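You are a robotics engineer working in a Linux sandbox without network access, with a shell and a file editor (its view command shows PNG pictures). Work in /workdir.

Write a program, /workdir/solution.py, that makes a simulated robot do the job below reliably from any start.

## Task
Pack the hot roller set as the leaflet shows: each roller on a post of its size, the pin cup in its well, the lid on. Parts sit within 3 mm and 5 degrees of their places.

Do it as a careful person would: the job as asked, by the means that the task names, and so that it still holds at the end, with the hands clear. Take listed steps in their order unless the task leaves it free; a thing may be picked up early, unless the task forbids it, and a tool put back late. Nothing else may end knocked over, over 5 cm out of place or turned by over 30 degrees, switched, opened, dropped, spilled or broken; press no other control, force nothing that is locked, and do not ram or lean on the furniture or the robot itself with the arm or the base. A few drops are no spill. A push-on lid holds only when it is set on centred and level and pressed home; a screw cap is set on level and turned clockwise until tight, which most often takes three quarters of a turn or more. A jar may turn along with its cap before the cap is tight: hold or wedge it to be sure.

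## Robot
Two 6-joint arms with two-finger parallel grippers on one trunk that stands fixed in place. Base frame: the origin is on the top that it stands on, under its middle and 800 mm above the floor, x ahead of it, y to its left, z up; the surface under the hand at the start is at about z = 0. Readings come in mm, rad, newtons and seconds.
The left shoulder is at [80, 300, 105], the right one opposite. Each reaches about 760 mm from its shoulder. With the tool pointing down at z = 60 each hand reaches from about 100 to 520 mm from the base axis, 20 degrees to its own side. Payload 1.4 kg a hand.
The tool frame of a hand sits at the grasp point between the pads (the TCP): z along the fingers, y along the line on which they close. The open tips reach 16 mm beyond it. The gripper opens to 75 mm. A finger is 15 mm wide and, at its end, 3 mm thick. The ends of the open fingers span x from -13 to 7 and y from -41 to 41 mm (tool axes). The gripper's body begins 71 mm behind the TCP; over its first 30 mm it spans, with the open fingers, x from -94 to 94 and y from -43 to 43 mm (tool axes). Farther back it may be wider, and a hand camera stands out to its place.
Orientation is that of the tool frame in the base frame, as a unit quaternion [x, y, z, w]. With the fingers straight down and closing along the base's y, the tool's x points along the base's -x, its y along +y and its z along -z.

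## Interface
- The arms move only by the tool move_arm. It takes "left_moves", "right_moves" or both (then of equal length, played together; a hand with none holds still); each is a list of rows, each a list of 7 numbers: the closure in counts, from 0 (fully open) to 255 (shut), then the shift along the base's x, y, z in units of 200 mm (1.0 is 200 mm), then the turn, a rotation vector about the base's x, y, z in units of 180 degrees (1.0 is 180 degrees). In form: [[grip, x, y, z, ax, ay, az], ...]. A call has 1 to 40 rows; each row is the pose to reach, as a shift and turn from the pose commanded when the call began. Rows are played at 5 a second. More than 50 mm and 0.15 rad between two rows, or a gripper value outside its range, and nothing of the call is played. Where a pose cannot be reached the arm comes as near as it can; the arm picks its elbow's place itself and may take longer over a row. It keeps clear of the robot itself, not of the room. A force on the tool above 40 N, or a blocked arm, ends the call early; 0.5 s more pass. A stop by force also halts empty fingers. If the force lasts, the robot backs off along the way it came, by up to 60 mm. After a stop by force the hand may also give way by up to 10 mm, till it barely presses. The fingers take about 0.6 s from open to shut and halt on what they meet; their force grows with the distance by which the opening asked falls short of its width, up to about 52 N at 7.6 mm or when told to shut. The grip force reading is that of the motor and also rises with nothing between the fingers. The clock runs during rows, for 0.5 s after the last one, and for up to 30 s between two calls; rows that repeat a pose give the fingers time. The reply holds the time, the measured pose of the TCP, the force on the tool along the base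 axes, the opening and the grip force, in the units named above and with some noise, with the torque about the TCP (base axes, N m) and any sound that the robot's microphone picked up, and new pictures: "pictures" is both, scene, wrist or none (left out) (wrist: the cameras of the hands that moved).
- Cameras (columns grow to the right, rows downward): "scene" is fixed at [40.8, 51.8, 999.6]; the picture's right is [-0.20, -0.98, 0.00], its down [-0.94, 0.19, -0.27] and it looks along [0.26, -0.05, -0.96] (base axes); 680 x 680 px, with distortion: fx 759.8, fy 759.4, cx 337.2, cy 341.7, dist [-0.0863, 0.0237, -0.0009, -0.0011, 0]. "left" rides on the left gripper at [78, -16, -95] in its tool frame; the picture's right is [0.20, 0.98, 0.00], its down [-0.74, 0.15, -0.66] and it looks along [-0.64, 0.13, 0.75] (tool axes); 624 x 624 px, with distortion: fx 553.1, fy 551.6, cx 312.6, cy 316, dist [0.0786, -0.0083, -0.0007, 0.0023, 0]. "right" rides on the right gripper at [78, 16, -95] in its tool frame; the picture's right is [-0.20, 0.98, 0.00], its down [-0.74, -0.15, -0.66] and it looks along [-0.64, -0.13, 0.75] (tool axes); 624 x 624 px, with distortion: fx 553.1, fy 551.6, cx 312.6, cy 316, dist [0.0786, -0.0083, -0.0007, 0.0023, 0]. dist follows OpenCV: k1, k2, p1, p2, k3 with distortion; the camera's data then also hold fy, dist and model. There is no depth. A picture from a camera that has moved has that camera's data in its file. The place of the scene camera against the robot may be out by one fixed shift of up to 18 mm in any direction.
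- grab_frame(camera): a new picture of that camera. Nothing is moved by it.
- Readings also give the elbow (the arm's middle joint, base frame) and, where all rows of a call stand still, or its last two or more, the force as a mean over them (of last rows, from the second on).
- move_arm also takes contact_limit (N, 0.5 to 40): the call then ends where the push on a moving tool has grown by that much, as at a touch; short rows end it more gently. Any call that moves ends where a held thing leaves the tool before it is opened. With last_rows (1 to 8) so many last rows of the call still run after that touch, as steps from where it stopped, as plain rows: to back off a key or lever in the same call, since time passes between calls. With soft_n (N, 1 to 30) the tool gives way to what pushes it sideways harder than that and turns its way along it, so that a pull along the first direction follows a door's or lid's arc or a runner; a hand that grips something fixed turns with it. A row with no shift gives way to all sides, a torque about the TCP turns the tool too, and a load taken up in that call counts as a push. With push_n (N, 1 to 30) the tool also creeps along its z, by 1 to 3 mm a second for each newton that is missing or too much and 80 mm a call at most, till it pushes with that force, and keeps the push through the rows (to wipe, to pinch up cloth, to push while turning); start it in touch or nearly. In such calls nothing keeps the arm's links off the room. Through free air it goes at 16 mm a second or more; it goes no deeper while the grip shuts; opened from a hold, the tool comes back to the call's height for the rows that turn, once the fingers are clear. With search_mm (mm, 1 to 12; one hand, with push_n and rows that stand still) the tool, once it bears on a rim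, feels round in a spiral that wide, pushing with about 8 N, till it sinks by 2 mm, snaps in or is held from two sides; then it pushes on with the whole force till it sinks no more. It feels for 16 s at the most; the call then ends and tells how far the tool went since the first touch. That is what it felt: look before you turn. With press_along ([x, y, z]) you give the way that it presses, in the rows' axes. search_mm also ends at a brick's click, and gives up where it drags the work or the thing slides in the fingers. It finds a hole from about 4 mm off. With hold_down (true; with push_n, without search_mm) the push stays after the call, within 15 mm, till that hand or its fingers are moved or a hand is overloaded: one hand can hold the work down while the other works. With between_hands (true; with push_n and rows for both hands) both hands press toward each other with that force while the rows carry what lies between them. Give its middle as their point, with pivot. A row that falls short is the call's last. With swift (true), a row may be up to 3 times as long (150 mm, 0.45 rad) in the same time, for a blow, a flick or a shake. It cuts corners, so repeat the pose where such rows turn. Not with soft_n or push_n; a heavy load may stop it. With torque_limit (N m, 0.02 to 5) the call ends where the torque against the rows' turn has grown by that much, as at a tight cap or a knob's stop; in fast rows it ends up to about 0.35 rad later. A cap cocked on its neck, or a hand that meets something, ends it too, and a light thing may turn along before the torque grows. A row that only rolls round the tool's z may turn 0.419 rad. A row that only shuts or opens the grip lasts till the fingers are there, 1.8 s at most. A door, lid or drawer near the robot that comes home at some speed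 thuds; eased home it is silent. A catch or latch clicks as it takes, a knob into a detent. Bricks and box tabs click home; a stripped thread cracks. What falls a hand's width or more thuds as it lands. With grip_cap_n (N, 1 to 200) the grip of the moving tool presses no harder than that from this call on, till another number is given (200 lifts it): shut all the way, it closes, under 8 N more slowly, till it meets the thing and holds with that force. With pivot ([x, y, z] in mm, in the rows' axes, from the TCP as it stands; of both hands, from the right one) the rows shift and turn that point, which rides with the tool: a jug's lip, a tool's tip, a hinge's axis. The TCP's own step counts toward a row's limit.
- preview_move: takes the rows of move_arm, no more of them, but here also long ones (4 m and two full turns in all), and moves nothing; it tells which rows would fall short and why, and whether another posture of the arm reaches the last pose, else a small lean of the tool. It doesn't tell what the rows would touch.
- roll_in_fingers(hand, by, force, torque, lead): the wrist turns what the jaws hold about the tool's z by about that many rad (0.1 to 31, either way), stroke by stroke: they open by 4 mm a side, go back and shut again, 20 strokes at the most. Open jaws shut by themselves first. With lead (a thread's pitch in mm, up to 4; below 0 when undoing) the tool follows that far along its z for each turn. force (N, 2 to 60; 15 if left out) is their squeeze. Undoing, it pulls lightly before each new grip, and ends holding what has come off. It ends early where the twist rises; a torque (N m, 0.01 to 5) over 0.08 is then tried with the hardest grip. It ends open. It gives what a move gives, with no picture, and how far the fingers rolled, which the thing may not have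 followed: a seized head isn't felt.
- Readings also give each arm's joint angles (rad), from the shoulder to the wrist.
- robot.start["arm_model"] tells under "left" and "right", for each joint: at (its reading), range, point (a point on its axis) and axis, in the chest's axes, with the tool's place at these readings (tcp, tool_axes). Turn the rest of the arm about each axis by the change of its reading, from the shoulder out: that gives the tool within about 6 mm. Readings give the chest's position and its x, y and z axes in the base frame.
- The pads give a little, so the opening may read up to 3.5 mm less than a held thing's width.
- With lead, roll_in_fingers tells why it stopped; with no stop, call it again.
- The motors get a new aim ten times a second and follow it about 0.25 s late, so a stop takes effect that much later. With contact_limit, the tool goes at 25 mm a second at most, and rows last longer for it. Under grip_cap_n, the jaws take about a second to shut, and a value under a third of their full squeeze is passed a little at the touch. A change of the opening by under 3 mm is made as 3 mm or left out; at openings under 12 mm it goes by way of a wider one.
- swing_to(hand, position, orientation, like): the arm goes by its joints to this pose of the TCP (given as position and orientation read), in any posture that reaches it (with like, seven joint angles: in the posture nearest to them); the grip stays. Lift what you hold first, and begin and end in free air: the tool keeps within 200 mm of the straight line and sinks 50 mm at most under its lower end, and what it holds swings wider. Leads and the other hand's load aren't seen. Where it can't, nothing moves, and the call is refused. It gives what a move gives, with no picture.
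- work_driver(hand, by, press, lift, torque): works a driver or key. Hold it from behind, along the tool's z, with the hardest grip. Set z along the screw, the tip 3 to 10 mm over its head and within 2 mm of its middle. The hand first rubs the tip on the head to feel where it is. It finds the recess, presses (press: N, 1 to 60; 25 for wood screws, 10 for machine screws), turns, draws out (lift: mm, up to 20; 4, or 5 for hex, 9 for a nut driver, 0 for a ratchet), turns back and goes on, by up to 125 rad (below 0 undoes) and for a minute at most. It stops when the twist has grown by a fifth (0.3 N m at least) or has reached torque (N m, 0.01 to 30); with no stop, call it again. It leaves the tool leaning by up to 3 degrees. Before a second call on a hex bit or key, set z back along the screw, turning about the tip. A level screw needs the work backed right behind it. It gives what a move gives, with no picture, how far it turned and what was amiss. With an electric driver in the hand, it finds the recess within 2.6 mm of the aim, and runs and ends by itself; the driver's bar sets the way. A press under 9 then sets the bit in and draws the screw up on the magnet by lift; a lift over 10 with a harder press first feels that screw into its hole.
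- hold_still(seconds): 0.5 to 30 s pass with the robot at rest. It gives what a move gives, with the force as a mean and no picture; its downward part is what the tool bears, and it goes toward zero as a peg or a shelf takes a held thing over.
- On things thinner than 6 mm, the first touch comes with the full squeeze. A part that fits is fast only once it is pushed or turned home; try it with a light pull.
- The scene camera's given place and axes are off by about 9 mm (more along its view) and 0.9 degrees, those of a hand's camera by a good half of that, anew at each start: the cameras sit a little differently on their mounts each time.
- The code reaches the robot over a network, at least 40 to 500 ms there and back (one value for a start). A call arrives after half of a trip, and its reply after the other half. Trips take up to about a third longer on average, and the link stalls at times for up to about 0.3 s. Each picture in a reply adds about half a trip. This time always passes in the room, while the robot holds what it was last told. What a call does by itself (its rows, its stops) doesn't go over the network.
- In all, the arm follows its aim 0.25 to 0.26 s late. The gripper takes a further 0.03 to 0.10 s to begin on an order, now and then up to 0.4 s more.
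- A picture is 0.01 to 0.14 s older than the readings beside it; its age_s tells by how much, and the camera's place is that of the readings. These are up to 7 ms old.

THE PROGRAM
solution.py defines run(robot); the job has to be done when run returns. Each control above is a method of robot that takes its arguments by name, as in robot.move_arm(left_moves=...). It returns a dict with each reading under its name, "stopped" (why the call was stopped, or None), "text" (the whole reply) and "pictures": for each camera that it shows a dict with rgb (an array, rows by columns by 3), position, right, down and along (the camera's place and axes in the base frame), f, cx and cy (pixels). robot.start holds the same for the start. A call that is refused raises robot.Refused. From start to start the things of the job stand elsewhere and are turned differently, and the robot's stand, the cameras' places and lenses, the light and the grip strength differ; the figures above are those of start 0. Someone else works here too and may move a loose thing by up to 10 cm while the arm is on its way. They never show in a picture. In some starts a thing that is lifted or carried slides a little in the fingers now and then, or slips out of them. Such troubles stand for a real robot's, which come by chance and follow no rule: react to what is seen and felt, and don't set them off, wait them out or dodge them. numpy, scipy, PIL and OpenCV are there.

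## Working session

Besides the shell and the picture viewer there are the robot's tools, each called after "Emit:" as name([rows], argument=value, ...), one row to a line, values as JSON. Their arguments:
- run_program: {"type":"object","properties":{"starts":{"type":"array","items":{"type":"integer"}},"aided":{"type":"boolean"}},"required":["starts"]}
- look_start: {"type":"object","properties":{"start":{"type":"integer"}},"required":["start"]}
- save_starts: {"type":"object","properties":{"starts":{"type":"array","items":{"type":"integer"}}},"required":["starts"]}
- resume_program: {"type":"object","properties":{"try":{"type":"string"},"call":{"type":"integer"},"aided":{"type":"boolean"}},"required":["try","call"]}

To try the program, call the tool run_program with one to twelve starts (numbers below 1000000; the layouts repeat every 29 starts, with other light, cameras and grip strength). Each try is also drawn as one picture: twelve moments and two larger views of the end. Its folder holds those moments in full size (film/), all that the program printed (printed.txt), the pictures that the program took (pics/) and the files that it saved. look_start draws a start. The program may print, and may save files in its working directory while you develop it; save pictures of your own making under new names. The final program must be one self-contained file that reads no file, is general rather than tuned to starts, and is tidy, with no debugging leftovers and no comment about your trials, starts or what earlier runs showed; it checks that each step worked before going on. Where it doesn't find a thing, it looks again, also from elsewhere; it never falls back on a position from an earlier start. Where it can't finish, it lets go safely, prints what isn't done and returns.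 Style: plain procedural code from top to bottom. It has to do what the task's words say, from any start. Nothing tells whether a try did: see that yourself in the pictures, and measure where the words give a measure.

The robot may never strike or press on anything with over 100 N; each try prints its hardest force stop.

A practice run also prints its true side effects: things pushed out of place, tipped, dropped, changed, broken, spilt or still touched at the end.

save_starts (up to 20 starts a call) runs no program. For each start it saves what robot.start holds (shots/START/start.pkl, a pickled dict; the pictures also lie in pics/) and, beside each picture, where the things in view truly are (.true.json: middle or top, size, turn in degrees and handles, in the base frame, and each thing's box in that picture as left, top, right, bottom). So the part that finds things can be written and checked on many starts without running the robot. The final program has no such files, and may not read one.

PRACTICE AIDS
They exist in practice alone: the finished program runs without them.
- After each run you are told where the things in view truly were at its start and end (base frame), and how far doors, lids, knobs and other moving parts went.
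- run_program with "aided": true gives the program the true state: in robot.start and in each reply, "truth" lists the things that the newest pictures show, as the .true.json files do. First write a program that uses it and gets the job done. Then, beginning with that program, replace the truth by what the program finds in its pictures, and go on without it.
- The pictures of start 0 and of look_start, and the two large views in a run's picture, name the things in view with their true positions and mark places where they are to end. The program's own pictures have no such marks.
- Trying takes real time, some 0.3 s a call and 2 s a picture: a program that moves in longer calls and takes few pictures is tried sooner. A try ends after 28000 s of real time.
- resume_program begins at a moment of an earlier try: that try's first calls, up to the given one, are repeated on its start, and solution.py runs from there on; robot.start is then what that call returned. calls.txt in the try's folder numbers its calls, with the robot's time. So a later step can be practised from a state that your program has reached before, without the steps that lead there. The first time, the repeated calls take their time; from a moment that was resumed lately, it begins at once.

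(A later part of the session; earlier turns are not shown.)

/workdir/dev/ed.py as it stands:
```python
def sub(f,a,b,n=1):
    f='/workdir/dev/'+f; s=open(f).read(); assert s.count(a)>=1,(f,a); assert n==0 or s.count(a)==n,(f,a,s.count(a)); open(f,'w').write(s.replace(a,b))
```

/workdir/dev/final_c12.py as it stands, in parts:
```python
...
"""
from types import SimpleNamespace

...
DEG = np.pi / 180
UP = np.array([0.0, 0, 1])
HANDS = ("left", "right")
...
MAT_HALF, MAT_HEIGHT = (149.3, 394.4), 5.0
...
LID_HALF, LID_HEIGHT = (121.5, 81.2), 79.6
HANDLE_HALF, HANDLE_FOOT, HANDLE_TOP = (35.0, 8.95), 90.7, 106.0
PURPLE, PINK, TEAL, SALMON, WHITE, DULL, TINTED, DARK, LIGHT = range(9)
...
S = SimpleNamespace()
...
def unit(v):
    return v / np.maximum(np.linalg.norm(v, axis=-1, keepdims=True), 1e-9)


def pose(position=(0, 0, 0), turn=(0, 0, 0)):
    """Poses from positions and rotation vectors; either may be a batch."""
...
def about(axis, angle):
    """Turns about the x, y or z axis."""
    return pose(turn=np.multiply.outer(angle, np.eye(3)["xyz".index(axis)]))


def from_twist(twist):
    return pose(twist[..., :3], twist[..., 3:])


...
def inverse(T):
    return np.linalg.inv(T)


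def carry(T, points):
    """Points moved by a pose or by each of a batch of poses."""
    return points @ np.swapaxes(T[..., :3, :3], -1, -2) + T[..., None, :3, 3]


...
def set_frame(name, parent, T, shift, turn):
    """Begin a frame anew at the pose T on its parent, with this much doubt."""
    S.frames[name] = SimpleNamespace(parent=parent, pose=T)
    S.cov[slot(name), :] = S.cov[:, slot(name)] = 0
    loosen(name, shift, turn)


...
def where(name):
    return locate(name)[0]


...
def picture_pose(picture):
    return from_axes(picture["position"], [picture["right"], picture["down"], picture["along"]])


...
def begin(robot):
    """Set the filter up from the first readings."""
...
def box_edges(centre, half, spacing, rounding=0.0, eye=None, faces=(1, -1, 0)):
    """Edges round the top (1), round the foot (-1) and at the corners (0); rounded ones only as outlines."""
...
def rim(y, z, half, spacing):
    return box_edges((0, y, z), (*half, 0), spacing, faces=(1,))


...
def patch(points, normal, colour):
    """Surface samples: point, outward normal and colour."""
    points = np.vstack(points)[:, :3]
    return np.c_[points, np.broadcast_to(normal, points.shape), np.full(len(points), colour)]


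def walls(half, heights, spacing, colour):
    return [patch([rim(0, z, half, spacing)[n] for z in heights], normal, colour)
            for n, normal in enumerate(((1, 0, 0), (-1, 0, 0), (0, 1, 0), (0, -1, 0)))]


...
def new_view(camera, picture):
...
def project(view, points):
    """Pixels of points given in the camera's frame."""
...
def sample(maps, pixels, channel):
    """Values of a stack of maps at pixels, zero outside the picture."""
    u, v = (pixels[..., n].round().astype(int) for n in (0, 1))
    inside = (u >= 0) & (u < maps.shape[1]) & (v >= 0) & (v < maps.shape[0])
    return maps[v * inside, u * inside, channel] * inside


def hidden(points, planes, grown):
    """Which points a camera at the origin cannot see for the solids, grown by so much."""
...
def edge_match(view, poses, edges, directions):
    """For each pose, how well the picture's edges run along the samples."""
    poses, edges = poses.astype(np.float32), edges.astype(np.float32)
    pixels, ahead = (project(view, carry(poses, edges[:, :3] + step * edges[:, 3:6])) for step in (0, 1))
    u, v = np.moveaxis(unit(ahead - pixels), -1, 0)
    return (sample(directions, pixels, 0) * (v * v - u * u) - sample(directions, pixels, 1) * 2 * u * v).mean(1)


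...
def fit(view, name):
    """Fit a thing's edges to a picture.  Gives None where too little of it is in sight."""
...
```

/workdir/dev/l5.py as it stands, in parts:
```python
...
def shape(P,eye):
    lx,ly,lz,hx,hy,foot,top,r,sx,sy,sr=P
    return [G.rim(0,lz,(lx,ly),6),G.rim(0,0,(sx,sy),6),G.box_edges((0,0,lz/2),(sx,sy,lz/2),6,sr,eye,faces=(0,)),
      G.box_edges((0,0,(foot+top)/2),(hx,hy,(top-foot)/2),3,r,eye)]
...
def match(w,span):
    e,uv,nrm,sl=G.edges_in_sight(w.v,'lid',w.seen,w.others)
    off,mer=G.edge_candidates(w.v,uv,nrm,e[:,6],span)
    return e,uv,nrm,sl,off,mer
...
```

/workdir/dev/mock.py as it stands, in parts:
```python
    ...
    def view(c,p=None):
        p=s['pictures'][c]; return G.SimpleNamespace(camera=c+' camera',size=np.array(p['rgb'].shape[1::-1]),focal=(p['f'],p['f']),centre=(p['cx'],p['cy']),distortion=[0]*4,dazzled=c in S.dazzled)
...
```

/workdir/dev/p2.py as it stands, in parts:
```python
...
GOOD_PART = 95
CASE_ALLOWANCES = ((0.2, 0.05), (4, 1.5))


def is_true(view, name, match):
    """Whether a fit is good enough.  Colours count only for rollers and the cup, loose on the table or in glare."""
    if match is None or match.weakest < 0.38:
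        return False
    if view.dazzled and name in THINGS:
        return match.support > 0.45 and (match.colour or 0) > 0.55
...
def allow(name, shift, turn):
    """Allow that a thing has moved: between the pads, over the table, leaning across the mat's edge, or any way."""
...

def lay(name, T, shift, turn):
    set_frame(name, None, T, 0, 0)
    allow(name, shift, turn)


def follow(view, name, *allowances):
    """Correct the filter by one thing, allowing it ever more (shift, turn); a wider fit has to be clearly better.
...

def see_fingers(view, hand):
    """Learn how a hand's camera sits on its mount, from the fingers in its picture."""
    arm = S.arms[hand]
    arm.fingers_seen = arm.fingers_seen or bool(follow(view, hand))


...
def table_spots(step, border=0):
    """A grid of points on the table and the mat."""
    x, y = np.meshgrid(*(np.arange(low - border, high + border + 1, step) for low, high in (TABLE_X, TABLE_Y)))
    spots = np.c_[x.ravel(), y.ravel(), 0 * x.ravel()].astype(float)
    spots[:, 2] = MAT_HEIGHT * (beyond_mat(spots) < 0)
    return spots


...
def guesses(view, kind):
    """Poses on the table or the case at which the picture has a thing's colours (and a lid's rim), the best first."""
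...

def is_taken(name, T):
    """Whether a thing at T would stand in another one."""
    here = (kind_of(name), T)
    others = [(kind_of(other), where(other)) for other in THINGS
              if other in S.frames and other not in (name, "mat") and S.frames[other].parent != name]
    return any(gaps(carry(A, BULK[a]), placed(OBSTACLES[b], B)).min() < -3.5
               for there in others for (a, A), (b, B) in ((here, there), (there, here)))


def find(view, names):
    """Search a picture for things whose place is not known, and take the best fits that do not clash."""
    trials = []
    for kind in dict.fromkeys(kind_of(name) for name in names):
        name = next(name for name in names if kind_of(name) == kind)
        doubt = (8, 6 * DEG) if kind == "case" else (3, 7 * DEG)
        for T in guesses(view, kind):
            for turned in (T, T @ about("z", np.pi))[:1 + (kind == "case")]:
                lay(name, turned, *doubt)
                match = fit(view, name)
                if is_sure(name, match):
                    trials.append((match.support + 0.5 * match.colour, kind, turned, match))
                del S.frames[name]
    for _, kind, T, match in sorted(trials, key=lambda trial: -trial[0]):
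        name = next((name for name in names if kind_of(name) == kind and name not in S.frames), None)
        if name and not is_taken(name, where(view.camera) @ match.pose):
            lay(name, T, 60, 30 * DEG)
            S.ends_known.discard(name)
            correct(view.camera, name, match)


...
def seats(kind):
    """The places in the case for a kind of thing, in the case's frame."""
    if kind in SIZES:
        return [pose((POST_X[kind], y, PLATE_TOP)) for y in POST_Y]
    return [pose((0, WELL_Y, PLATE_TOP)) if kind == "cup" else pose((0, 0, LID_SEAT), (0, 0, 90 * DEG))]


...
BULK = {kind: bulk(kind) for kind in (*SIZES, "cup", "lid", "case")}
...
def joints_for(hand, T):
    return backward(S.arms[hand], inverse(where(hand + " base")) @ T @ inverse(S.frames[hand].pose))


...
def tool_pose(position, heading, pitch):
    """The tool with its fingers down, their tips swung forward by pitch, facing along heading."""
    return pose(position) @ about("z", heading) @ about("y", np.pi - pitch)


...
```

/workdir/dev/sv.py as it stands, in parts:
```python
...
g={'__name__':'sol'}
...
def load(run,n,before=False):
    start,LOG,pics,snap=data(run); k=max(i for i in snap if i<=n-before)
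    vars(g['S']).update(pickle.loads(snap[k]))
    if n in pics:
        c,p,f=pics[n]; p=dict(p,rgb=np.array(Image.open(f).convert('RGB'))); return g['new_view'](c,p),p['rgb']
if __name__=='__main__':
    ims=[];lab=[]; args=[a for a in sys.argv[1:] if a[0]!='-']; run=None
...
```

View /tmp/a.png

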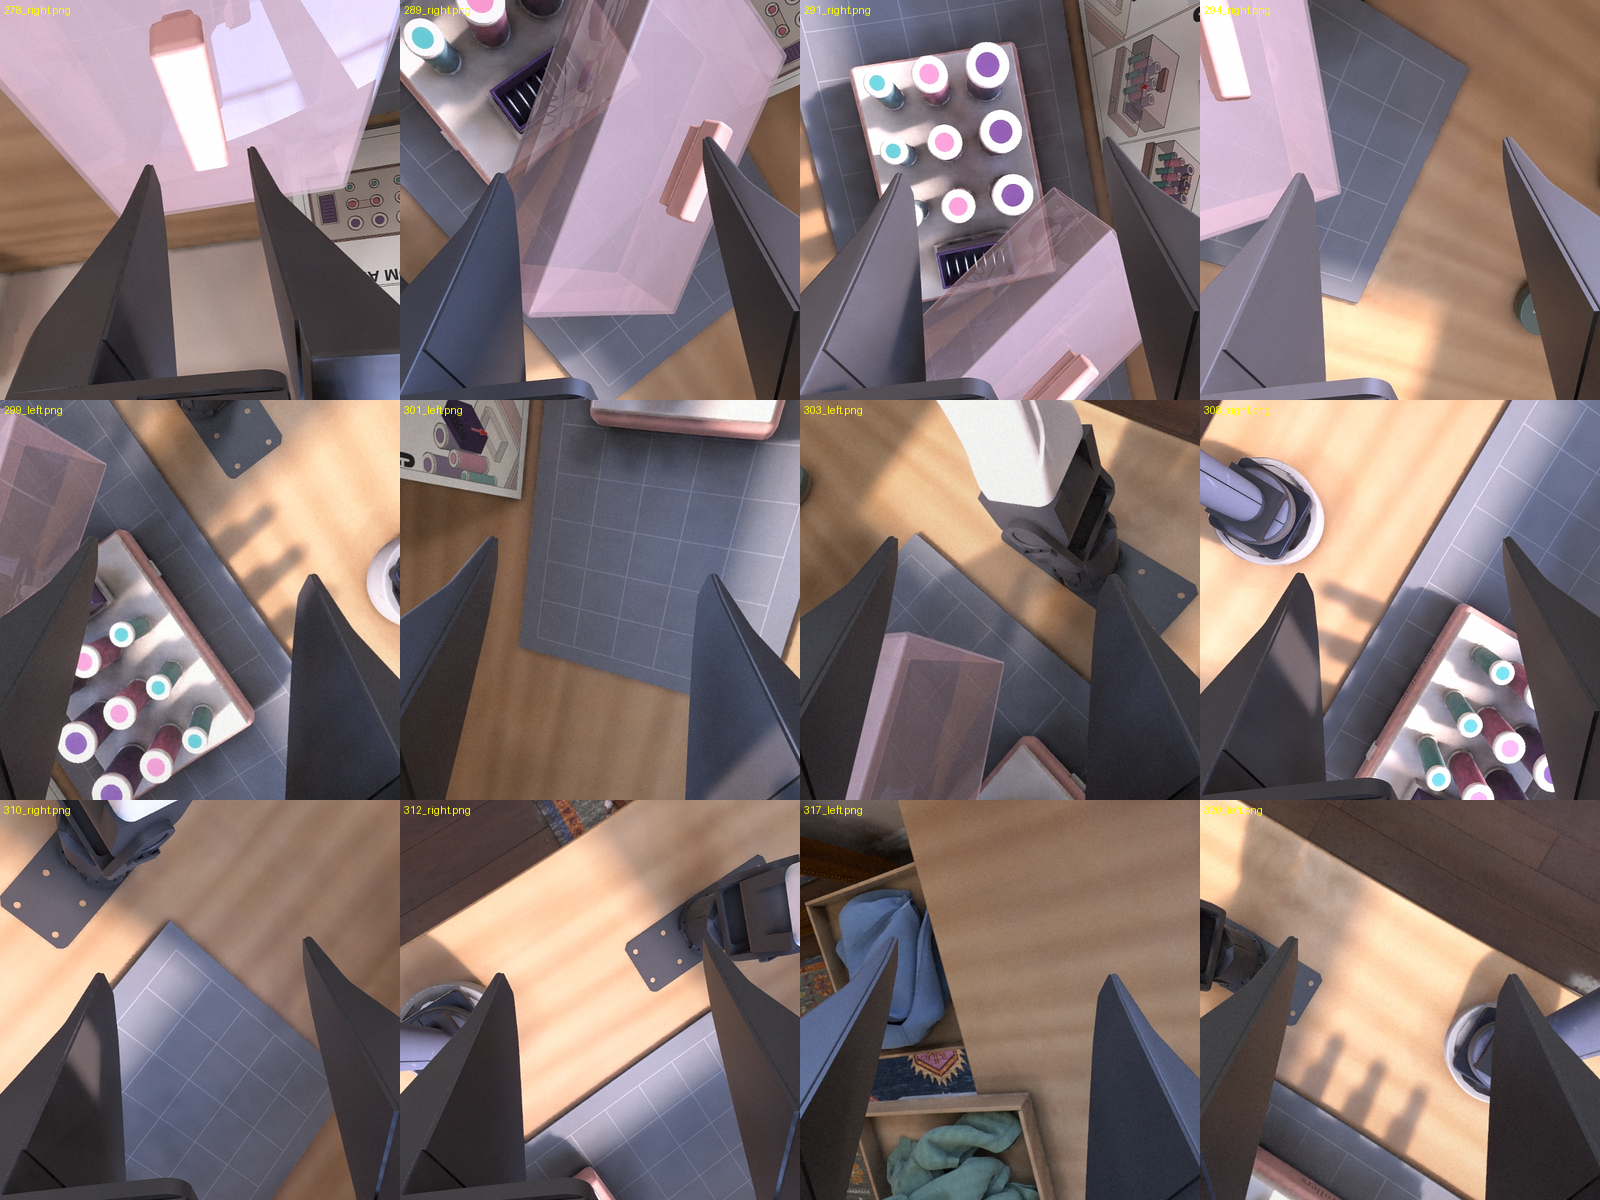

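```bash
cd /workdir; for r in 029 035 036 044 047; do for d in runs/${r}_*; do grep -H "left the" $d/printed.txt | cut -c1-130; done; done; ls -d runs/029_* runs/035_* runs/036_* runs/044_* runs/047_* | wc -l; sed -n '70,90p' dev/hook.py; cat dev/tu.py | head -50; grep -n "plan lid" runs/044_*/trace.txt | cut -c1-150
```

```text
runs/047_start145/printed.txt:Setback: stopped in row 17 (right hand): the held thing left the tool; the commanded pose is now the
60
_wrap('advance', lambda r, n: None)
for _n in ('take', 'seat', 'set_down'): _wrap(_n, lambda r, *a, _n=_n: _t('==', _n, getattr(a[0], 'name', a[0]), r, [held_by(h) for h in HANDS]))
_run = run
def run(robot):
    t = _tm.process_time()
    try: _run(_Rob(robot))
    except Exception: _t(_tb.format_exc()); print(_tb.format_exc()[-90:])
    finally:
        _t('packed', _np(), 'cpu', round(_tm.process_time() - t), {n: _tw(where(n)).round(1).tolist() for n in ('case', 'cup', 'lid') if n in S.frames})
        print('calls', len(_LOG), 'pics', sum(k == 'grab_frame' for k, a, r in _LOG), 'packed', _np(), 'setbacks', sum('SETBACK' in x for x in _TR))
        open('trace.txt', 'w').write('\n'.join(_TR) + '\n'); _pk.dump((_strip(robot.start), _LOG), open('log.pkl', 'wb'))
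        _SNAP[len(_LOG)] = _snap(); __import__('gzip').open('snap.pkl', 'wb').write(_pk.dumps(_SNAP))
from PIL import Image, ImageDraw
import pickle, time, json, glob
np.set_printoptions(precision=2,suppress=True,linewidth=190)
def truth_poses(truth):
    out={}; n={k:0 for k in SIZES}
    for t in truth:
        if 'size' not in t: continue
        p=np.array(t['centre'],float); nm=t['name']; yaw=np.radians(t['yaw'])
        if nm=='roller case': out['case']=pose((p[0],p[1],5),(0,0,yaw+np.pi/2))
        if 'mat' in nm: out['mat']=pose((p[0],p[1],5),(0,0,yaw+np.pi/2))
        if 'hair roller' in nm:
            k=kind_of(nm); n[k]+=1
            if t['tilt']<3: out[f'{k} roller {n[k]}']=pose((p[0],p[1],t['foot_top_z'][0]))
        if nm=='pin cup': out['cup']=pose((p[0],p[1],p[2]-20),(0,0,yaw+np.pi/2))
        if 'lid' in nm: out['lid']=pose((p[0],p[1],p[2]-53),(0,0,yaw))
    return out
def overlay(view,rgb,names=None,k=1.5,poses={}):
    im=cv2.resize(rgb,None,fx=k,fy=k,interpolation=cv2.INTER_CUBIC)
    for name in names or [n for n in S.frames if n in THINGS or n+' camera'==view.camera]:
        seen=poses.get(name,relation(view.camera,name)[0]); e,uv,nrm,_=edges_in_sight(view,name,seen,blockers(view,name))
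        for u,n in zip(uv,nrm):
            t=n[::-1]*(1,-1)*1.5; a=((u+.5)*k-.5+t)*16; b=((u+.5)*k-.5-t)*16
            cv2.line(im,tuple(a.astype(int)),tuple(b.astype(int)),(0,255,0),1,cv2.LINE_AA,4)
    return im
def sheet(ims,cols,path='/tmp/a.png',size=None,labels=None):
    size=size or ims[0].shape[0]; rows=-(-len(ims)//cols); out=Image.new('RGB',(cols*size,rows*size)); d=ImageDraw.Draw(out)
    for i,im in enumerate(ims):
        out.paste(Image.fromarray(im).resize((size,size),Image.LANCZOS),(i%cols*size,i//cols*size))
        if labels: d.text((i%cols*size+3,i//cols*size+3),str(labels[i]),fill='yellow')
    out.save(path)
def fmt(m): return 'None' if m is None else f"n{m.count} q{m.support:.2f} w{m.weakest:.2f} c{-1 if m.colour is None else m.colour:.2f}"
def tw(T): v=to_twist(T); return np.r_[v[:3],np.degrees(v[3:])]
runs/044_start127/trace.txt:299:[241] plan lid [ 317.8 -413.4    4.8] right cost 3.3 gap 9 pitch 20 None
runs/044_start128/trace.txt:284:[210] plan lid [ 307.1 -415.1    4.8] right cost 3.9 gap 9 pitch 20 None
runs/044_start129/trace.txt:370:[328] plan lid [ 299.8 -268.     5.2] right cost 2.0 gap 9 pitch 20 None
runs/044_start130/trace.txt:285:[211] plan lid [ 305.1 -413.7    5.6] right cost 3.2 gap 9 pitch 20 None
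runs/044_start131/trace.txt:300:[233] plan lid [ 306.9 -410.8    4.5] right cost 4.2 gap 9 pitch 20 None
runs/044_start132/trace.txt:289:[240] plan lid [ 295.1 -318.1    5.3] right cost 1.9 gap 9 pitch 20 None
runs/044_start133/trace.txt:287:[214] plan lid [ 298.3 -418.3    5.1] right cost 3.2 gap 9 pitch 20 None
runs/044_start134/trace.txt:332:[240] plan lid [ 308.6 -426.3    4.8] right cost 4.3 gap 9 pitch 20 None
runs/044_start135/trace.txt:431:[308] plan lid [ 294.7 -213.6    5.4] right cost 2.5 gap 9 pitch 25 None
runs/044_start136/trace.txt:307:[237] plan lid [ 299.5 -420.1    4.8] right cost 3.3 gap 9 pitch 20 None
runs/044_start137/trace.txt:285:[217] plan lid [ 299.5 -411.2    5.1] right cost 3.2 gap 9 pitch 20 None
runs/044_start138/trace.txt:318:[267] plan lid [ 277.5 -376.1    4.9] right cost 2.3 gap 9 pitch 20 None
```

```bash
cd /workdir; tail -32 runs/044_start127/trace.txt | cut -c1-200; grep -c . runs/044_start127/calls.txt; sed -n '215,232p' runs/044_start127/calls.txt
```

```text
[239] travel right [ 275.2 -157.3  248. ] err [-1.2  0.8  1.1 -0.2  0.1 -0.3] F[-0.4  0.   0.5] w74.5 t660.5
[240] grip (75.0,) F[-0.3 -0.6  0.2] w74.5 t662.1
[241] stock right camera missing  True packed 10
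[241] plan lid [ 317.8 -413.4    4.8] right cost 3.3 gap 9 pitch 20 None
[242] travel right [ 317.7 -413.   145.3] err [-1.2  0.3 -0.6 -0.3  0.5  0.3] F[1.7 0.7 0.5] w35.7 t669.3
[243] look right ok  BAD 
[243] follow lid True ld:113/.83/.81/.8 None [ 318.  -413.9    4.9   -0.2   -0.     0.2]
[244]   settle err [-1.6  0.9  3.9  0.4  0.5 -0.1] sag [-0.1 -0.  -0.1  0.  -0.  -0.1] F[1.7 0.7 0.5] w35.7 t669.3
[245]   glide  [ 318.  -413.5  105.4] err [-1.4  0.5 -0.7 -0.1  0.2  0.1] F[ 0.3 -1.  -0.8] w35.7 t673.5
[245]   settle err [-1.4  0.5 -0.7  0.1  0.2 -0.1] sag [-0.1  0.  -0.1 -0.  -0.  -0.1] F[ 0.3 -1.  -0.8] w35.7 t673.5
[246] grip (0, 45) F[-0.9 -0.5  0.1] w17.8 t675.9
[247]   glide  [ 316.3 -413.7  129.7] err [-2.6  1.2 -4.5 -0.6  1.2  0.2] F[ 0.7  0.4 -2.9] w17.8 t678.1
[247] == take lid None [None, 'lid']
[248] travel right [ 297.2 -160.1  249.6] err [-0.9 -3.4 -1.8 -0.2  0.6  0.8] F[ 0.4  0.9 -0.5] w17.8 t684.7
[249] look right ok mt l3 m3 s2 l1 m2 s1 BAD 
[249] follow lid True ld:69/.84/.82/.8 right [ 32.4  -0.   94.  -19.7  -0.1  -0.1]
[250] travel right [ 316.6 -149.1  185.6] err [-1.  -0.9 -5.4 -0.9  0.3  0. ] F[-1.2 -0.2 -4. ] w17.8 t689.2
[251] look right ok mt l1 s1 s2 m2 l3 l2 ce BAD 
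[251] follow lid True ld:69/.79/.76/.9 right [ 32.5  -0.   93.9 -19.8  -0.1  -0.1]
[252]   glide  [ 316.8 -149.3  153.3] err [ 1.   0.5 -0.7 -0.2  0.3 -0.1] F[2.7 1.7 0.7] w17.8 t693.1
[253] look right ok l1 s1 s2 l2 m1 m2 s3 l3 BAD mt:125/.45/.34/-1.0
[253] follow lid True ld:68/.78/.74/.8 right [ 32.8   0.1  93.7 -19.8  -0.1  -0.1]
[255]   settle err [ 0.7  0.1  0.3 -0.2  0.3  0.1] sag [-0.1 -0.3 -0.4 -0.2 -0.2 -0.1] F[-1.  -0.3 -3.3] w17.8 t697.9
[256]   DIP [-0.5  0.5 -0.1  0.2  0.1 -0.1] F[2.9 1.2 1.7] w17.8 t700.7
[257]   glide PRESS [ 316.9 -148.7  138.4] err [ 0.2 -0.2  2.  -0.   0.   0.1] F[2.1 0.3 1.8] w17.8 t702.4
[259]   glide  [ 316.9 -148.7  139.4] err [ 0.2  0.9  0.3  0.4 -0.3  0.2] F[ 0.8 -1.  -0.7] w17.8 t707.5
[260] grip (24.9,) F[ 0.  -0.8 -1.2] w24.8 t709.2
[262] look right ok mt l1 s1 s2 l3 m2 m3 l2 ce BAD 
[262] follow lid True ld:116/.63/.60/.9 case [ 0.4  0.2 35.5  0.   0.  89.9]
[262] == seat lid True [None, None]
[264] travel right [ 166.  -591.4  180. ] err [ 1.2 -1.6  1.9 -0.3 -0.5 -0.2] F[ 1.5 -1.4  0.2] w24.8 t723.6
[264] packed 11 cpu 77 {'case': [317.0, -147.8, 5.1, -0.0, 0.0, 0.3], 'cup': [317.4, -231.4, 48.9, 0.3, -0.4, -179.4], 'lid': [317.1, -147.8, 41.2, 0.0, 0.1, 90.3]}
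264
215 587.2 s move_arm
216 594.5 s move_arm
217 596.1 s move_arm
218 596.6 s grab_frame
219 605.4 s move_arm
220 612.4 s move_arm
221 612.9 s grab_frame
222 614.5 s preview_move
223 616.1 s move_arm
224 618.7 s move_arm
225 621.1 s move_arm
226 623.3 s move_arm
227 629.8 s move_arm
228 630.2 s grab_frame
229 633.1 s move_arm
230 633.7 s grab_frame
231 636.9 s move_arm
232 637.5 s grab_frame
```

```bash
cd /workdir/dev; export OMP_NUM_THREADS=1 OPENBLAS_NUM_THREADS=1; cat ../runs/047_start145/pics/289_right.json; echo; cat > k0.py <<'E'
from sv import *
import json,time
G=g['SimpleNamespace'](**g); S=G.S; DEG=G.DEG
def load145(fn):
    s=pickle.load(open('/workdir/shots/0/start.pkl','rb')); sf=g['see_fingers']; g['see_fingers']=lambda *a:0
    G.begin(G.SimpleNamespace(start=s)); g['see_fingers']=sf
    f='/workdir/runs/047_start145/pics/'+fn; c=fn.split('_')[1]; p=json.load(open(f+'.json')); p['rgb']=np.array(Image.open(f+'.png').convert('RGB'))
    for h in G.HANDS:
        a=S.arms[h]; hd=np.sign(a.base[1])*70*DEG
        a.q=G.joints_for(h,G.tool_pose(a.base+(310*np.cos(hd),310*np.sin(hd),180),hd,15*DEG))
    if c!='scene': S.arms[c].q=G.joints_for(c,G.picture_pose(p)@G.inverse(S.frames[c+' camera'].pose))
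    G.lay('case',G.pose((303,-100,5)),.1,.001); G.lay('mat',G.pose((303,-100,5)),.1,.001)
    for k in G.SIZES:
        for i,T in enumerate(G.seats(k)): G.set_frame(f'{k} roller {i+1}','case',T,.5,.01)
    G.set_frame('cup','case',G.seats('cup')[0],.5,.01)
    v=G.new_view(c,p)
    if c!='scene': G.see_fingers(v,c)
    G.follow(v,'mat'); G.follow(v,'case')
    S.origins['lid']=G.pose((303,-365,5)); S.focus=np.array([320,-260,0.])
    return v,p['rgb']
if __name__=='__main__':
    ims=[]
    for fn in ('289_right','291_right','299_left'):
        v,rgb=load145(fn); ims+=[g['overlay'](v,rgb),np.repeat((v.colours[...,G.TINTED,None]*255).astype(np.uint8),3,2),np.repeat((v.colours[...,G.SALMON,None]*255).astype(np.uint8),3,2)]
    g['sheet'](ims,3,size=420)
E
python3 k0.py
```

```text
{"position": [280.5, -211.5, 357.3], "right": [0.793, -0.588, 0.1594], "down": [-0.609, -0.7724, 0.1806], "along": [0.0169, -0.2402, -0.9706], "f": 553.1, "cx": 312.6, "cy": 316.0, "fy": 551.6, "dist": [0.0786, -0.0083, -0.0007, 0.0023, 0], "model": "radial", "age_s": 0.024}
```

View /tmp/a.png

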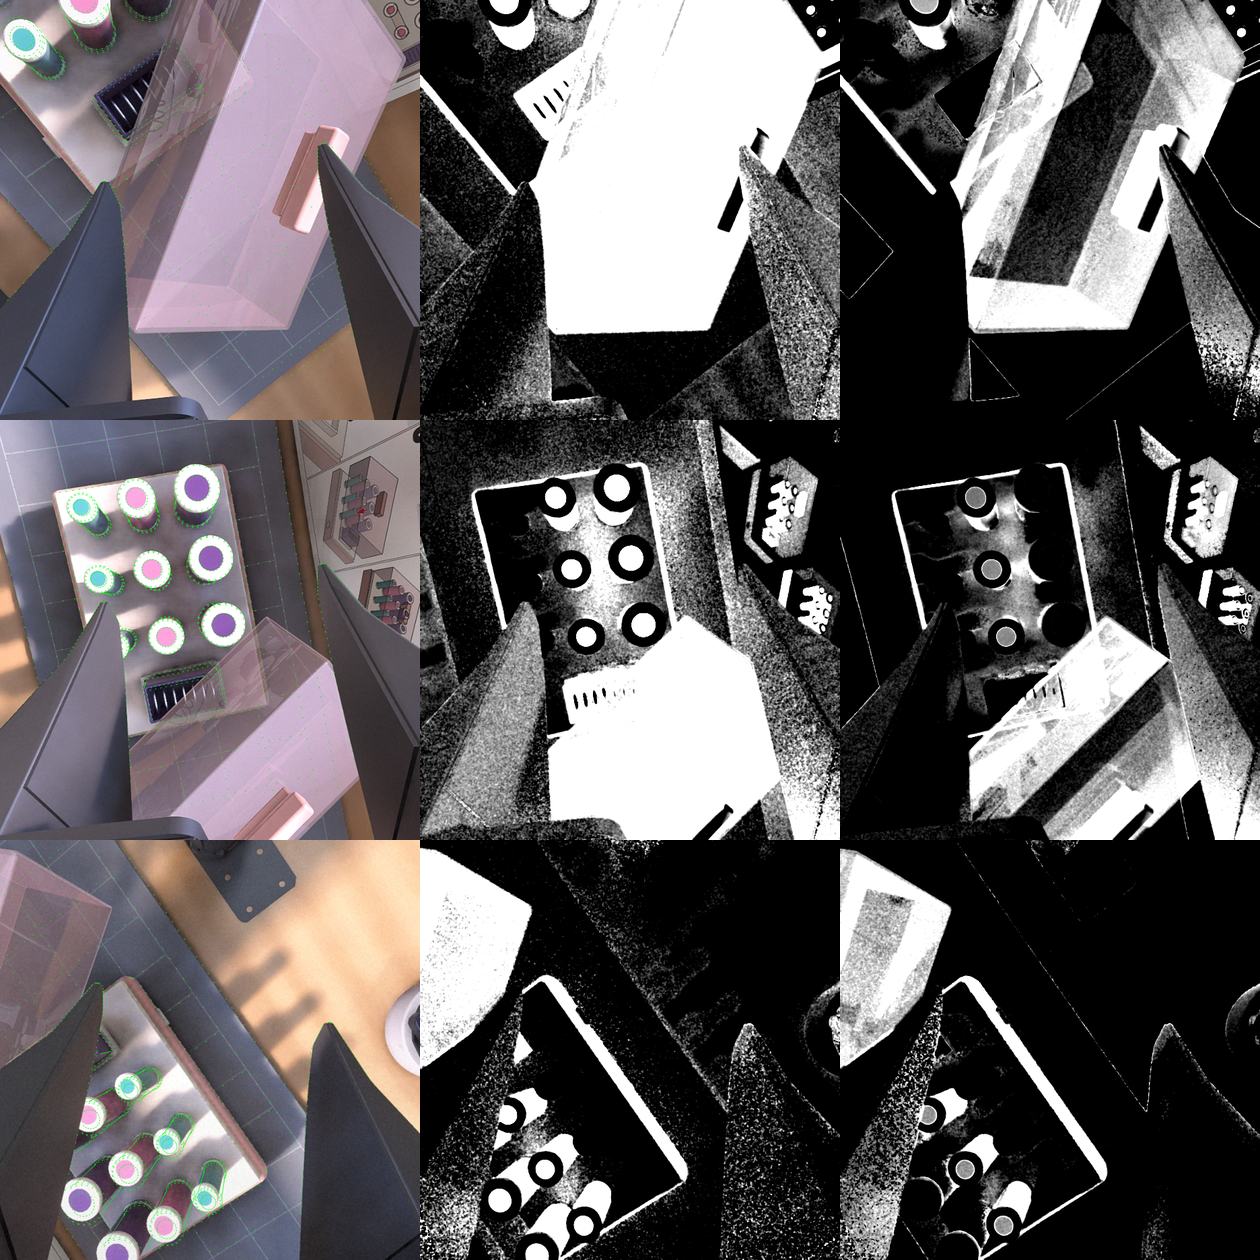

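```bash
cd /workdir/dev; export OMP_NUM_THREADS=1 OPENBLAS_NUM_THREADS=1; cat > askew.py <<'E'
def askew_guesses(view, N=60000, area_w=1.0, edge_w=3.0, stages=((16, 600), (11, 300), (8, 150), (5, 80), (3.5, 40), (2.5, 20)), kids=12000, dbg=None):
    from_room = inverse(where(view.camera))
    spots = table_spots(8) + (0, 0, 90)
    spots = spots[np.linalg.norm((spots - where("case")[:3, 3])[:, :2], axis=1) < 270]
    spots = spots[sample(cv2.GaussianBlur(view.colours, (0, 0), 12), project(view, carry(from_room, spots)), TINTED) > 0.6]
    if not len(spots):
        return []
    side, tilt, yaw, lift = S.rng.uniform((0, 0, 0, -100), (2 * np.pi, 50 * DEG, np.pi, 100), (N, 4)).T
    middle = pose(UP * LID_HEIGHT / 2)
    poses = pose(S.rng.choice(spots, N)) @ about("z", side) @ about("x", tilt) @ about("z", yaw) @ inverse(middle)
    poses[:, 2, 3] += MAT_HEIGHT + np.maximum(lift, 0) * (1 - tilt / (50 * DEG)) - carry(poses, BULK["lid"][::9])[..., 2].min(1)
    edges = np.vstack(box_edges((0, 0, LID_HEIGHT / 2), (*LID_HALF, LID_HEIGHT / 2), 40) + rim(0, HANDLE_TOP, HANDLE_HALF, 15))
    faces = np.vstack([patch([(x, y, LID_HEIGHT) for x in np.linspace(-101, 101, 6) for y in np.linspace(-61, 61, 4)], UP, TINTED), *walls(LID_HALF, [20, 60], 41, TINTED)]).astype(np.float32)
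    for n, (sigma, keep) in enumerate(stages):
        tint, directions = (cv2.GaussianBlur(m, (0, 0), sigma) for m in (view.colours[..., TINTED] - 0.5, view.directions))
        score = []
        for batch in np.array_split(from_room @ poses, len(poses) // 3000 + 1):
            batch = batch.astype(np.float32)
            points = carry(batch, faces[:, :3])
            w = np.maximum(-((faces[:, 3:6] @ np.swapaxes(batch[:, :3, :3], 1, 2)) * unit(points)).sum(2), 0)
            a = (w * sample(tint[..., None], project(view, points), 0)).sum(1) / 12
            score.append(area_w * a + edge_w * edge_match(view, batch, edges, directions))
        score = np.concatenate(score); order = np.argsort(-score)[:keep]
        best = poses[order]
        if dbg is not None: dbg.append((score[order], best))
        spread = sigma * np.repeat([0.5, 0.28 * DEG], 3)
        poses = np.vstack([best, np.repeat(best, kids // keep, 0) @ middle @ from_twist(spread * S.rng.normal(size=(kids // keep * keep, 6))) @ inverse(middle)])
    return best
E
cat > k1.py <<'E'
from k0 import *
exec(open('askew.py').read(),g); G=g['SimpleNamespace'](**g)
ims=[];lab=[]
for fn in ('289_right','291_right','294_right','299_left','303_left',[f for f in sorted(os.listdir('../runs/047_start145/pics')) if 'scene.png' in f][1][:-4]):
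    v,rgb=load145(fn); t=time.time(); dbg=[]; B=G.askew_guesses(v,dbg=dbg); t=time.time()-t
    if not len(B): continue
    G.set_frame('lid','case',G.inverse(G.where('case'))@B[0],4,3*DEG); m=G.fit(v,'lid')
    T=G.where(v.camera)@m.pose if m else B[0]
    print(fn,round(t,1),[round(float(d[0][0]),2) for d in dbg],G.fmt(m),G.carry(T,np.array([[0,0,53.]]))[0],'yaw',np.degrees(np.arctan2(T[1,0],T[0,0])).round(),'tilt',np.degrees(np.arccos(T[2,2])).round())
    ims.append(g['overlay'](v,rgb,['lid'],poses={'lid':G.inverse(G.where(v.camera))@T})); lab.append(fn)
g['sheet'](ims,3,size=500,labels=lab)
E
python3 k1.py
```

```text
289_right 1.2 [1.06, 1.18, 1.31, 1.51, 1.63, 1.8] n215 q0.50 w0.22 c0.95 [ 334.75 -302.93   30.79] yaw 33.0 tilt 21.0
291_right 1.3 [0.85, 1.01, 1.13, 1.31, 1.44, 1.61] n92 q0.44 w0.43 c0.96 [ 347.43 -253.1    15.55] yaw 36.0 tilt 20.0
294_right 1.3 [0.46, 0.58, 0.68, 0.92, 1.03, 1.13] n67 q0.49 w0.29 c0.88 [ 328.65 -281.55   38.45] yaw -146.0 tilt 4.0
299_left 1.3 [0.31, 0.35, 0.42, 0.59, 0.68, 0.77] n72 q0.58 w0.39 c0.63 [ 276.12 -299.51   63.24] yaw -179.0 tilt 17.0
303_left 1.3 [0.33, 0.45, 0.64, 0.91, 1.06, 1.15] n118 q0.80 w0.58 c0.00 [ 238.95 -320.34  120.5 ] yaw 88.0 tilt 44.0
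1113_scene 1.3 [1.17, 1.42, 1.68, 2.1, 2.46, 2.76] n288 q0.79 w0.78 c0.80 [ 253.19 -268.01   85.54] yaw 13.0 tilt 32.0
```

View /tmp/a.png

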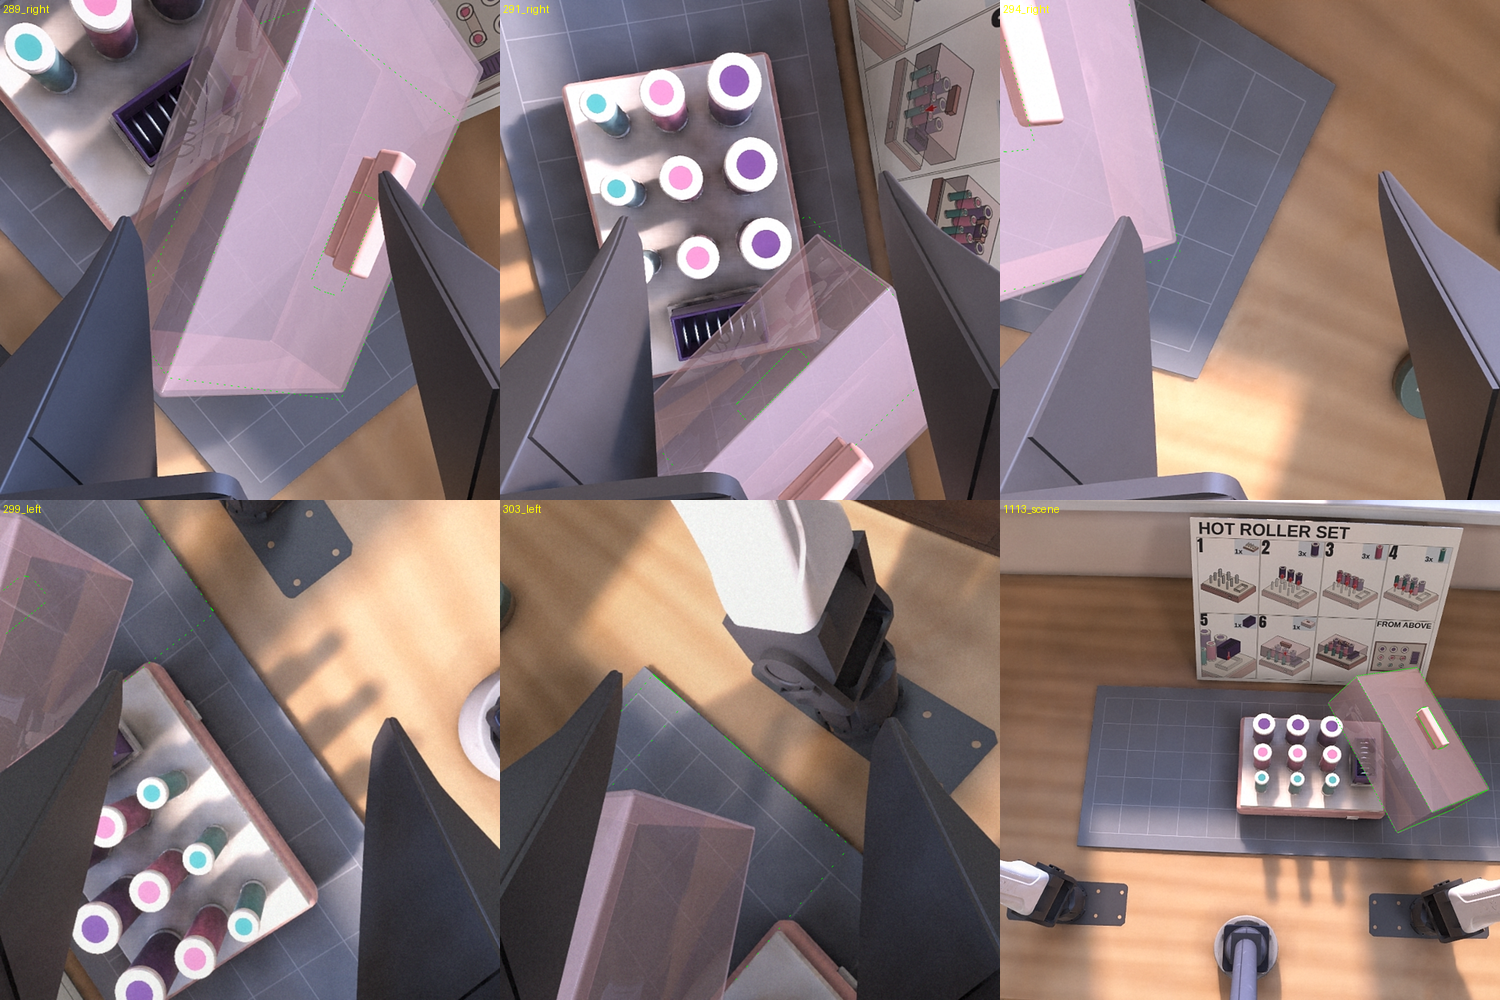

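```bash
cd /workdir; cat runs/044_*/trace.txt runs/036_*/trace.txt | grep TEXT | sed 's/^\[[0-9]*\] //' | cut -c1-110 | sed 's/[0-9.]\+/#/g' | sort | uniq -c | sort -rn | head; python3 - <<'E'
import pickle
s,L=pickle.load(open('/workdir/runs/044_start127/log.pkl','rb'))
for i in (255,256,257,258): print(i+1,L[i][2]['right_position'],L[i][2]['right_force'],[l for l in L[i][2]['text'].split('\n') if not l.startswith(('left_','right_','chest','time'))])
E
```

```text
      1 TEXT right hand out of reach, approached as far as the arm can: row # (row #: the arm would meet the robot's b
      1 TEXT left hand out of reach, approached as far as the arm can: row # (row #: the arm would meet the robot's bo
256 [305.5, -148.3, 142.0] [2.9, 1.2, 1.7] ["right joints allow a turn about the tool's z of: [3.316, -0.873]"]
257 [305.5, -148.2, 141.9] [2.1, 0.3, 1.8] ["right joints allow a turn about the tool's z of: [3.316, -0.873]"]
258 [305.0, -147.7, 139.3] [-1.1, -3.6, 23.7] ["right joints allow a turn about the tool's z of: [3.316, -0.873]"]
259 [306.5, -147.9, 141.3] [0.8, -1.0, -0.7] ["right joints allow a turn about the tool's z of: [3.316, -0.873]"]
```

```bash
cd /workdir/dev; export OMP_NUM_THREADS=1 OPENBLAS_NUM_THREADS=1; python3 - <<'E'
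from ed import sub
sub('p2.py','''def lay(name, T, shift, turn):
    set_frame(name, None, T, 0, 0)
    allow(name, shift, turn)
''','''def lay(name, T, shift, turn):
    """Note a thing as resting at T: on the table, or a raised lid on the case."""
    parent = "case" if name == "lid" and T[2, 3] > MAT_HEIGHT + 8 else None
    set_frame(name, parent, inverse(where(parent)) @ T, 0, 0)
    allow(name, shift, turn)
''')
sub('p2.py','''def is_taken(name, T):
    """Whether a thing at T would stand in another one."""
''','''def lid_is_astray():
    """Whether the lid has been in a hand, and may now lie anyhow on the case."""
    return "lid" in S.origins and "lid" not in S.frames


def lid_scores(view, poses, blur):
    """For each pose, how well the lid covers the picture's tint, and how well its edges and its handle suit."""
    pixels = np.stack(np.meshgrid(*(np.arange(4, size, 8) for size in view.size)), -1)
    rays = np.dstack([(pixels - view.centre) / view.focal, 1 + 0 * pixels[..., 0]])
    behind = hidden(600 * rays.reshape(-1, 3), np.concatenate(list(map(arm_solids, HANDS))) @ where(view.camera), 3)
    shown = cv2.resize(1 - np.float32(behind).reshape(rays.shape[:2]), view.size)[..., None]
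    colours, directions = (cv2.GaussianBlur(shown * image, (0, 0), blur)
                           for image in (view.colours - 0.5, view.directions))
    scores = []
    for batch in np.array_split(np.float32(inverse(where(view.camera)) @ poses), len(poses) // 3000 + 1):
        points, normals = carry(batch, LID_SKIN[:, :3]), LID_SKIN[:, 3:6] @ np.swapaxes(batch[:, :3, :3], 1, 2)
        facing = np.maximum(-(normals * unit(points)).sum(2), 0)
        cover = (facing * sample(colours, project(view, points), LID_SKIN[:, 6].astype(int))).sum(1)
        scores.append(cover / 12 + 3 * edge_match(view, batch, LID_EDGES, directions))
    return np.concatenate(scores)


def askew_guesses(view, count=150000):
    """Poses in which the lid may have come down on the case, by ever finer random draws."""
    spots = table_spots(8) + (0, 0, 90)
    spots = spots[np.linalg.norm((spots - where("case")[:3, 3])[:, :2], axis=1) < 270]
    pixels = project(view, carry(inverse(where(view.camera)), spots))
    spots = spots[sample(cv2.GaussianBlur(view.colours, (0, 0), 12), pixels, TINTED) > 0.6]
    if not len(spots):
        return []
    side, tilt, yaw, lift = S.rng.uniform((0, 0, 0, -110), (2 * np.pi, 1, np.pi, 110), (count, 4)).T
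    middle = pose(UP * LID_HEIGHT / 2)
    poses = pose(S.rng.choice(spots, count)) @ about("z", side) @ about("x", tilt) @ about("z", yaw) @ inverse(middle)
    poses[:, 2, 3] += MAT_HEIGHT + np.maximum(lift, 0) * (1 - tilt) - carry(poses, LID_CORNERS)[..., 2].min(1)
    for blur, keep in ((14, 1000), (11, 500), (8, 250), (6, 120), (4, 60), (3, 30), (2, 10)):
        poses = poses[carry(poses, LID_CORNERS)[..., 2].min(1) > MAT_HEIGHT - 12]
        best = poses[np.argsort(-lid_scores(view, poses, blur))[:keep]]
        parents = np.repeat(best, 20000 // keep, 0)
        steps = blur * np.repeat([0.5, 0.28 * DEG], 3) * S.rng.normal(size=(len(parents), 6))
        poses = np.vstack([best, parents @ middle @ from_twist(steps) @ inverse(middle)])
    return [best[0]]


def is_taken(name, T):
    """Whether a thing at T would stand in another one."""
''')
sub('p2.py','''        for T in guesses(view, kind):
''','''        for T in guesses(view, kind) + (askew_guesses(view) if kind == "lid" and lid_is_astray() else []):
''')
sub('p2.py','''        if name and not is_taken(name, where(view.camera) @ match.pose):
''','''        if name and (kind == "lid" and lid_is_astray() or not is_taken(name, where(view.camera) @ match.pose)):
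''')
sub('p2.py','''CASE_ALLOWANCES = ((0.2, 0.05), (4, 1.5))
''','''CASE_ALLOWANCES = ((0.2, 0.05), (4, 1.5))
LID_CORNERS = np.array([(x, y, 0) for x in (1, -1) for y in (1, -1)]) * (*LID_HALF, 0)
LID_EDGES = np.vstack(box_edges((0, 0, LID_HEIGHT / 2), (*LID_HALF, LID_HEIGHT / 2), 40)
                      + rim(0, HANDLE_TOP, HANDLE_HALF, 10))
LID_SKIN = np.float32(np.vstack([
    patch([(x, y, LID_HEIGHT) for x in range(-100, 101, 40) for y in range(-60, 61, 40)], UP, TINTED),
    *walls(LID_HALF, [20, 60], 41, TINTED), *walls(HANDLE_HALF, [99], 20, SALMON)]))
''')
E
cat > k1.py <<'E'
from k0 import *
ims=[];lab=[]
for fn in ('289_right','291_right','294_right','299_left','303_left',[f for f in sorted(os.listdir('../runs/047_start145/pics')) if 'scene.png' in f][1][:-4]):
    v,rgb=load145(fn); t=time.time(); B=G.askew_guesses(v); t=time.time()-t
    if not len(B): continue
    G.lay('lid',B[0],3,7*DEG); m=G.fit(v,'lid')
    T=G.where(v.camera)@m.pose if m else B[0]
    print(fn,round(t,1),G.lid_scores(v,B[0][None],2),G.fmt(m),G.carry(T,np.array([[0,0,53.]]))[0],'yaw',np.degrees(np.arctan2(T[1,0],T[0,0])).round(),'tilt',np.degrees(np.arccos(T[2,2])).round())
    ims.append(g['overlay'](v,rgb,['lid'],poses={'lid':G.inverse(G.where(v.camera))@T})); lab.append(fn)
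g['sheet'](ims,3,size=500,labels=lab)
E
python3 k1.py
```

```text
289_right 3.4 [2.] n162 q0.83 w0.82 c0.86 [ 339.62 -274.59   89.39] yaw 33.0 tilt 32.0
291_right 3.4 [1.36] n185 q0.41 w0.37 c0.94 [ 293.35 -193.62  106.39] yaw -147.0 tilt 56.0
294_right 3.1 [1.1] n65 q0.63 w0.31 c0.91 [ 331.11 -278.79   58.16] yaw -147.0 tilt 3.0
299_left 3.3 [0.75] n120 q0.40 w0.36 c0.74 [ 292.51 -232.86   84.78] yaw 94.0 tilt 18.0
303_left 3.3 [0.84] n49 q0.52 w0.48 c-1.00 [ 247.05 -262.9    92.36] yaw 116.0 tilt 102.0
1113_scene 3.4 [3.05] n288 q0.78 w0.77 c0.80 [ 253.15 -267.92   85.79] yaw -167.0 tilt 32.0
```

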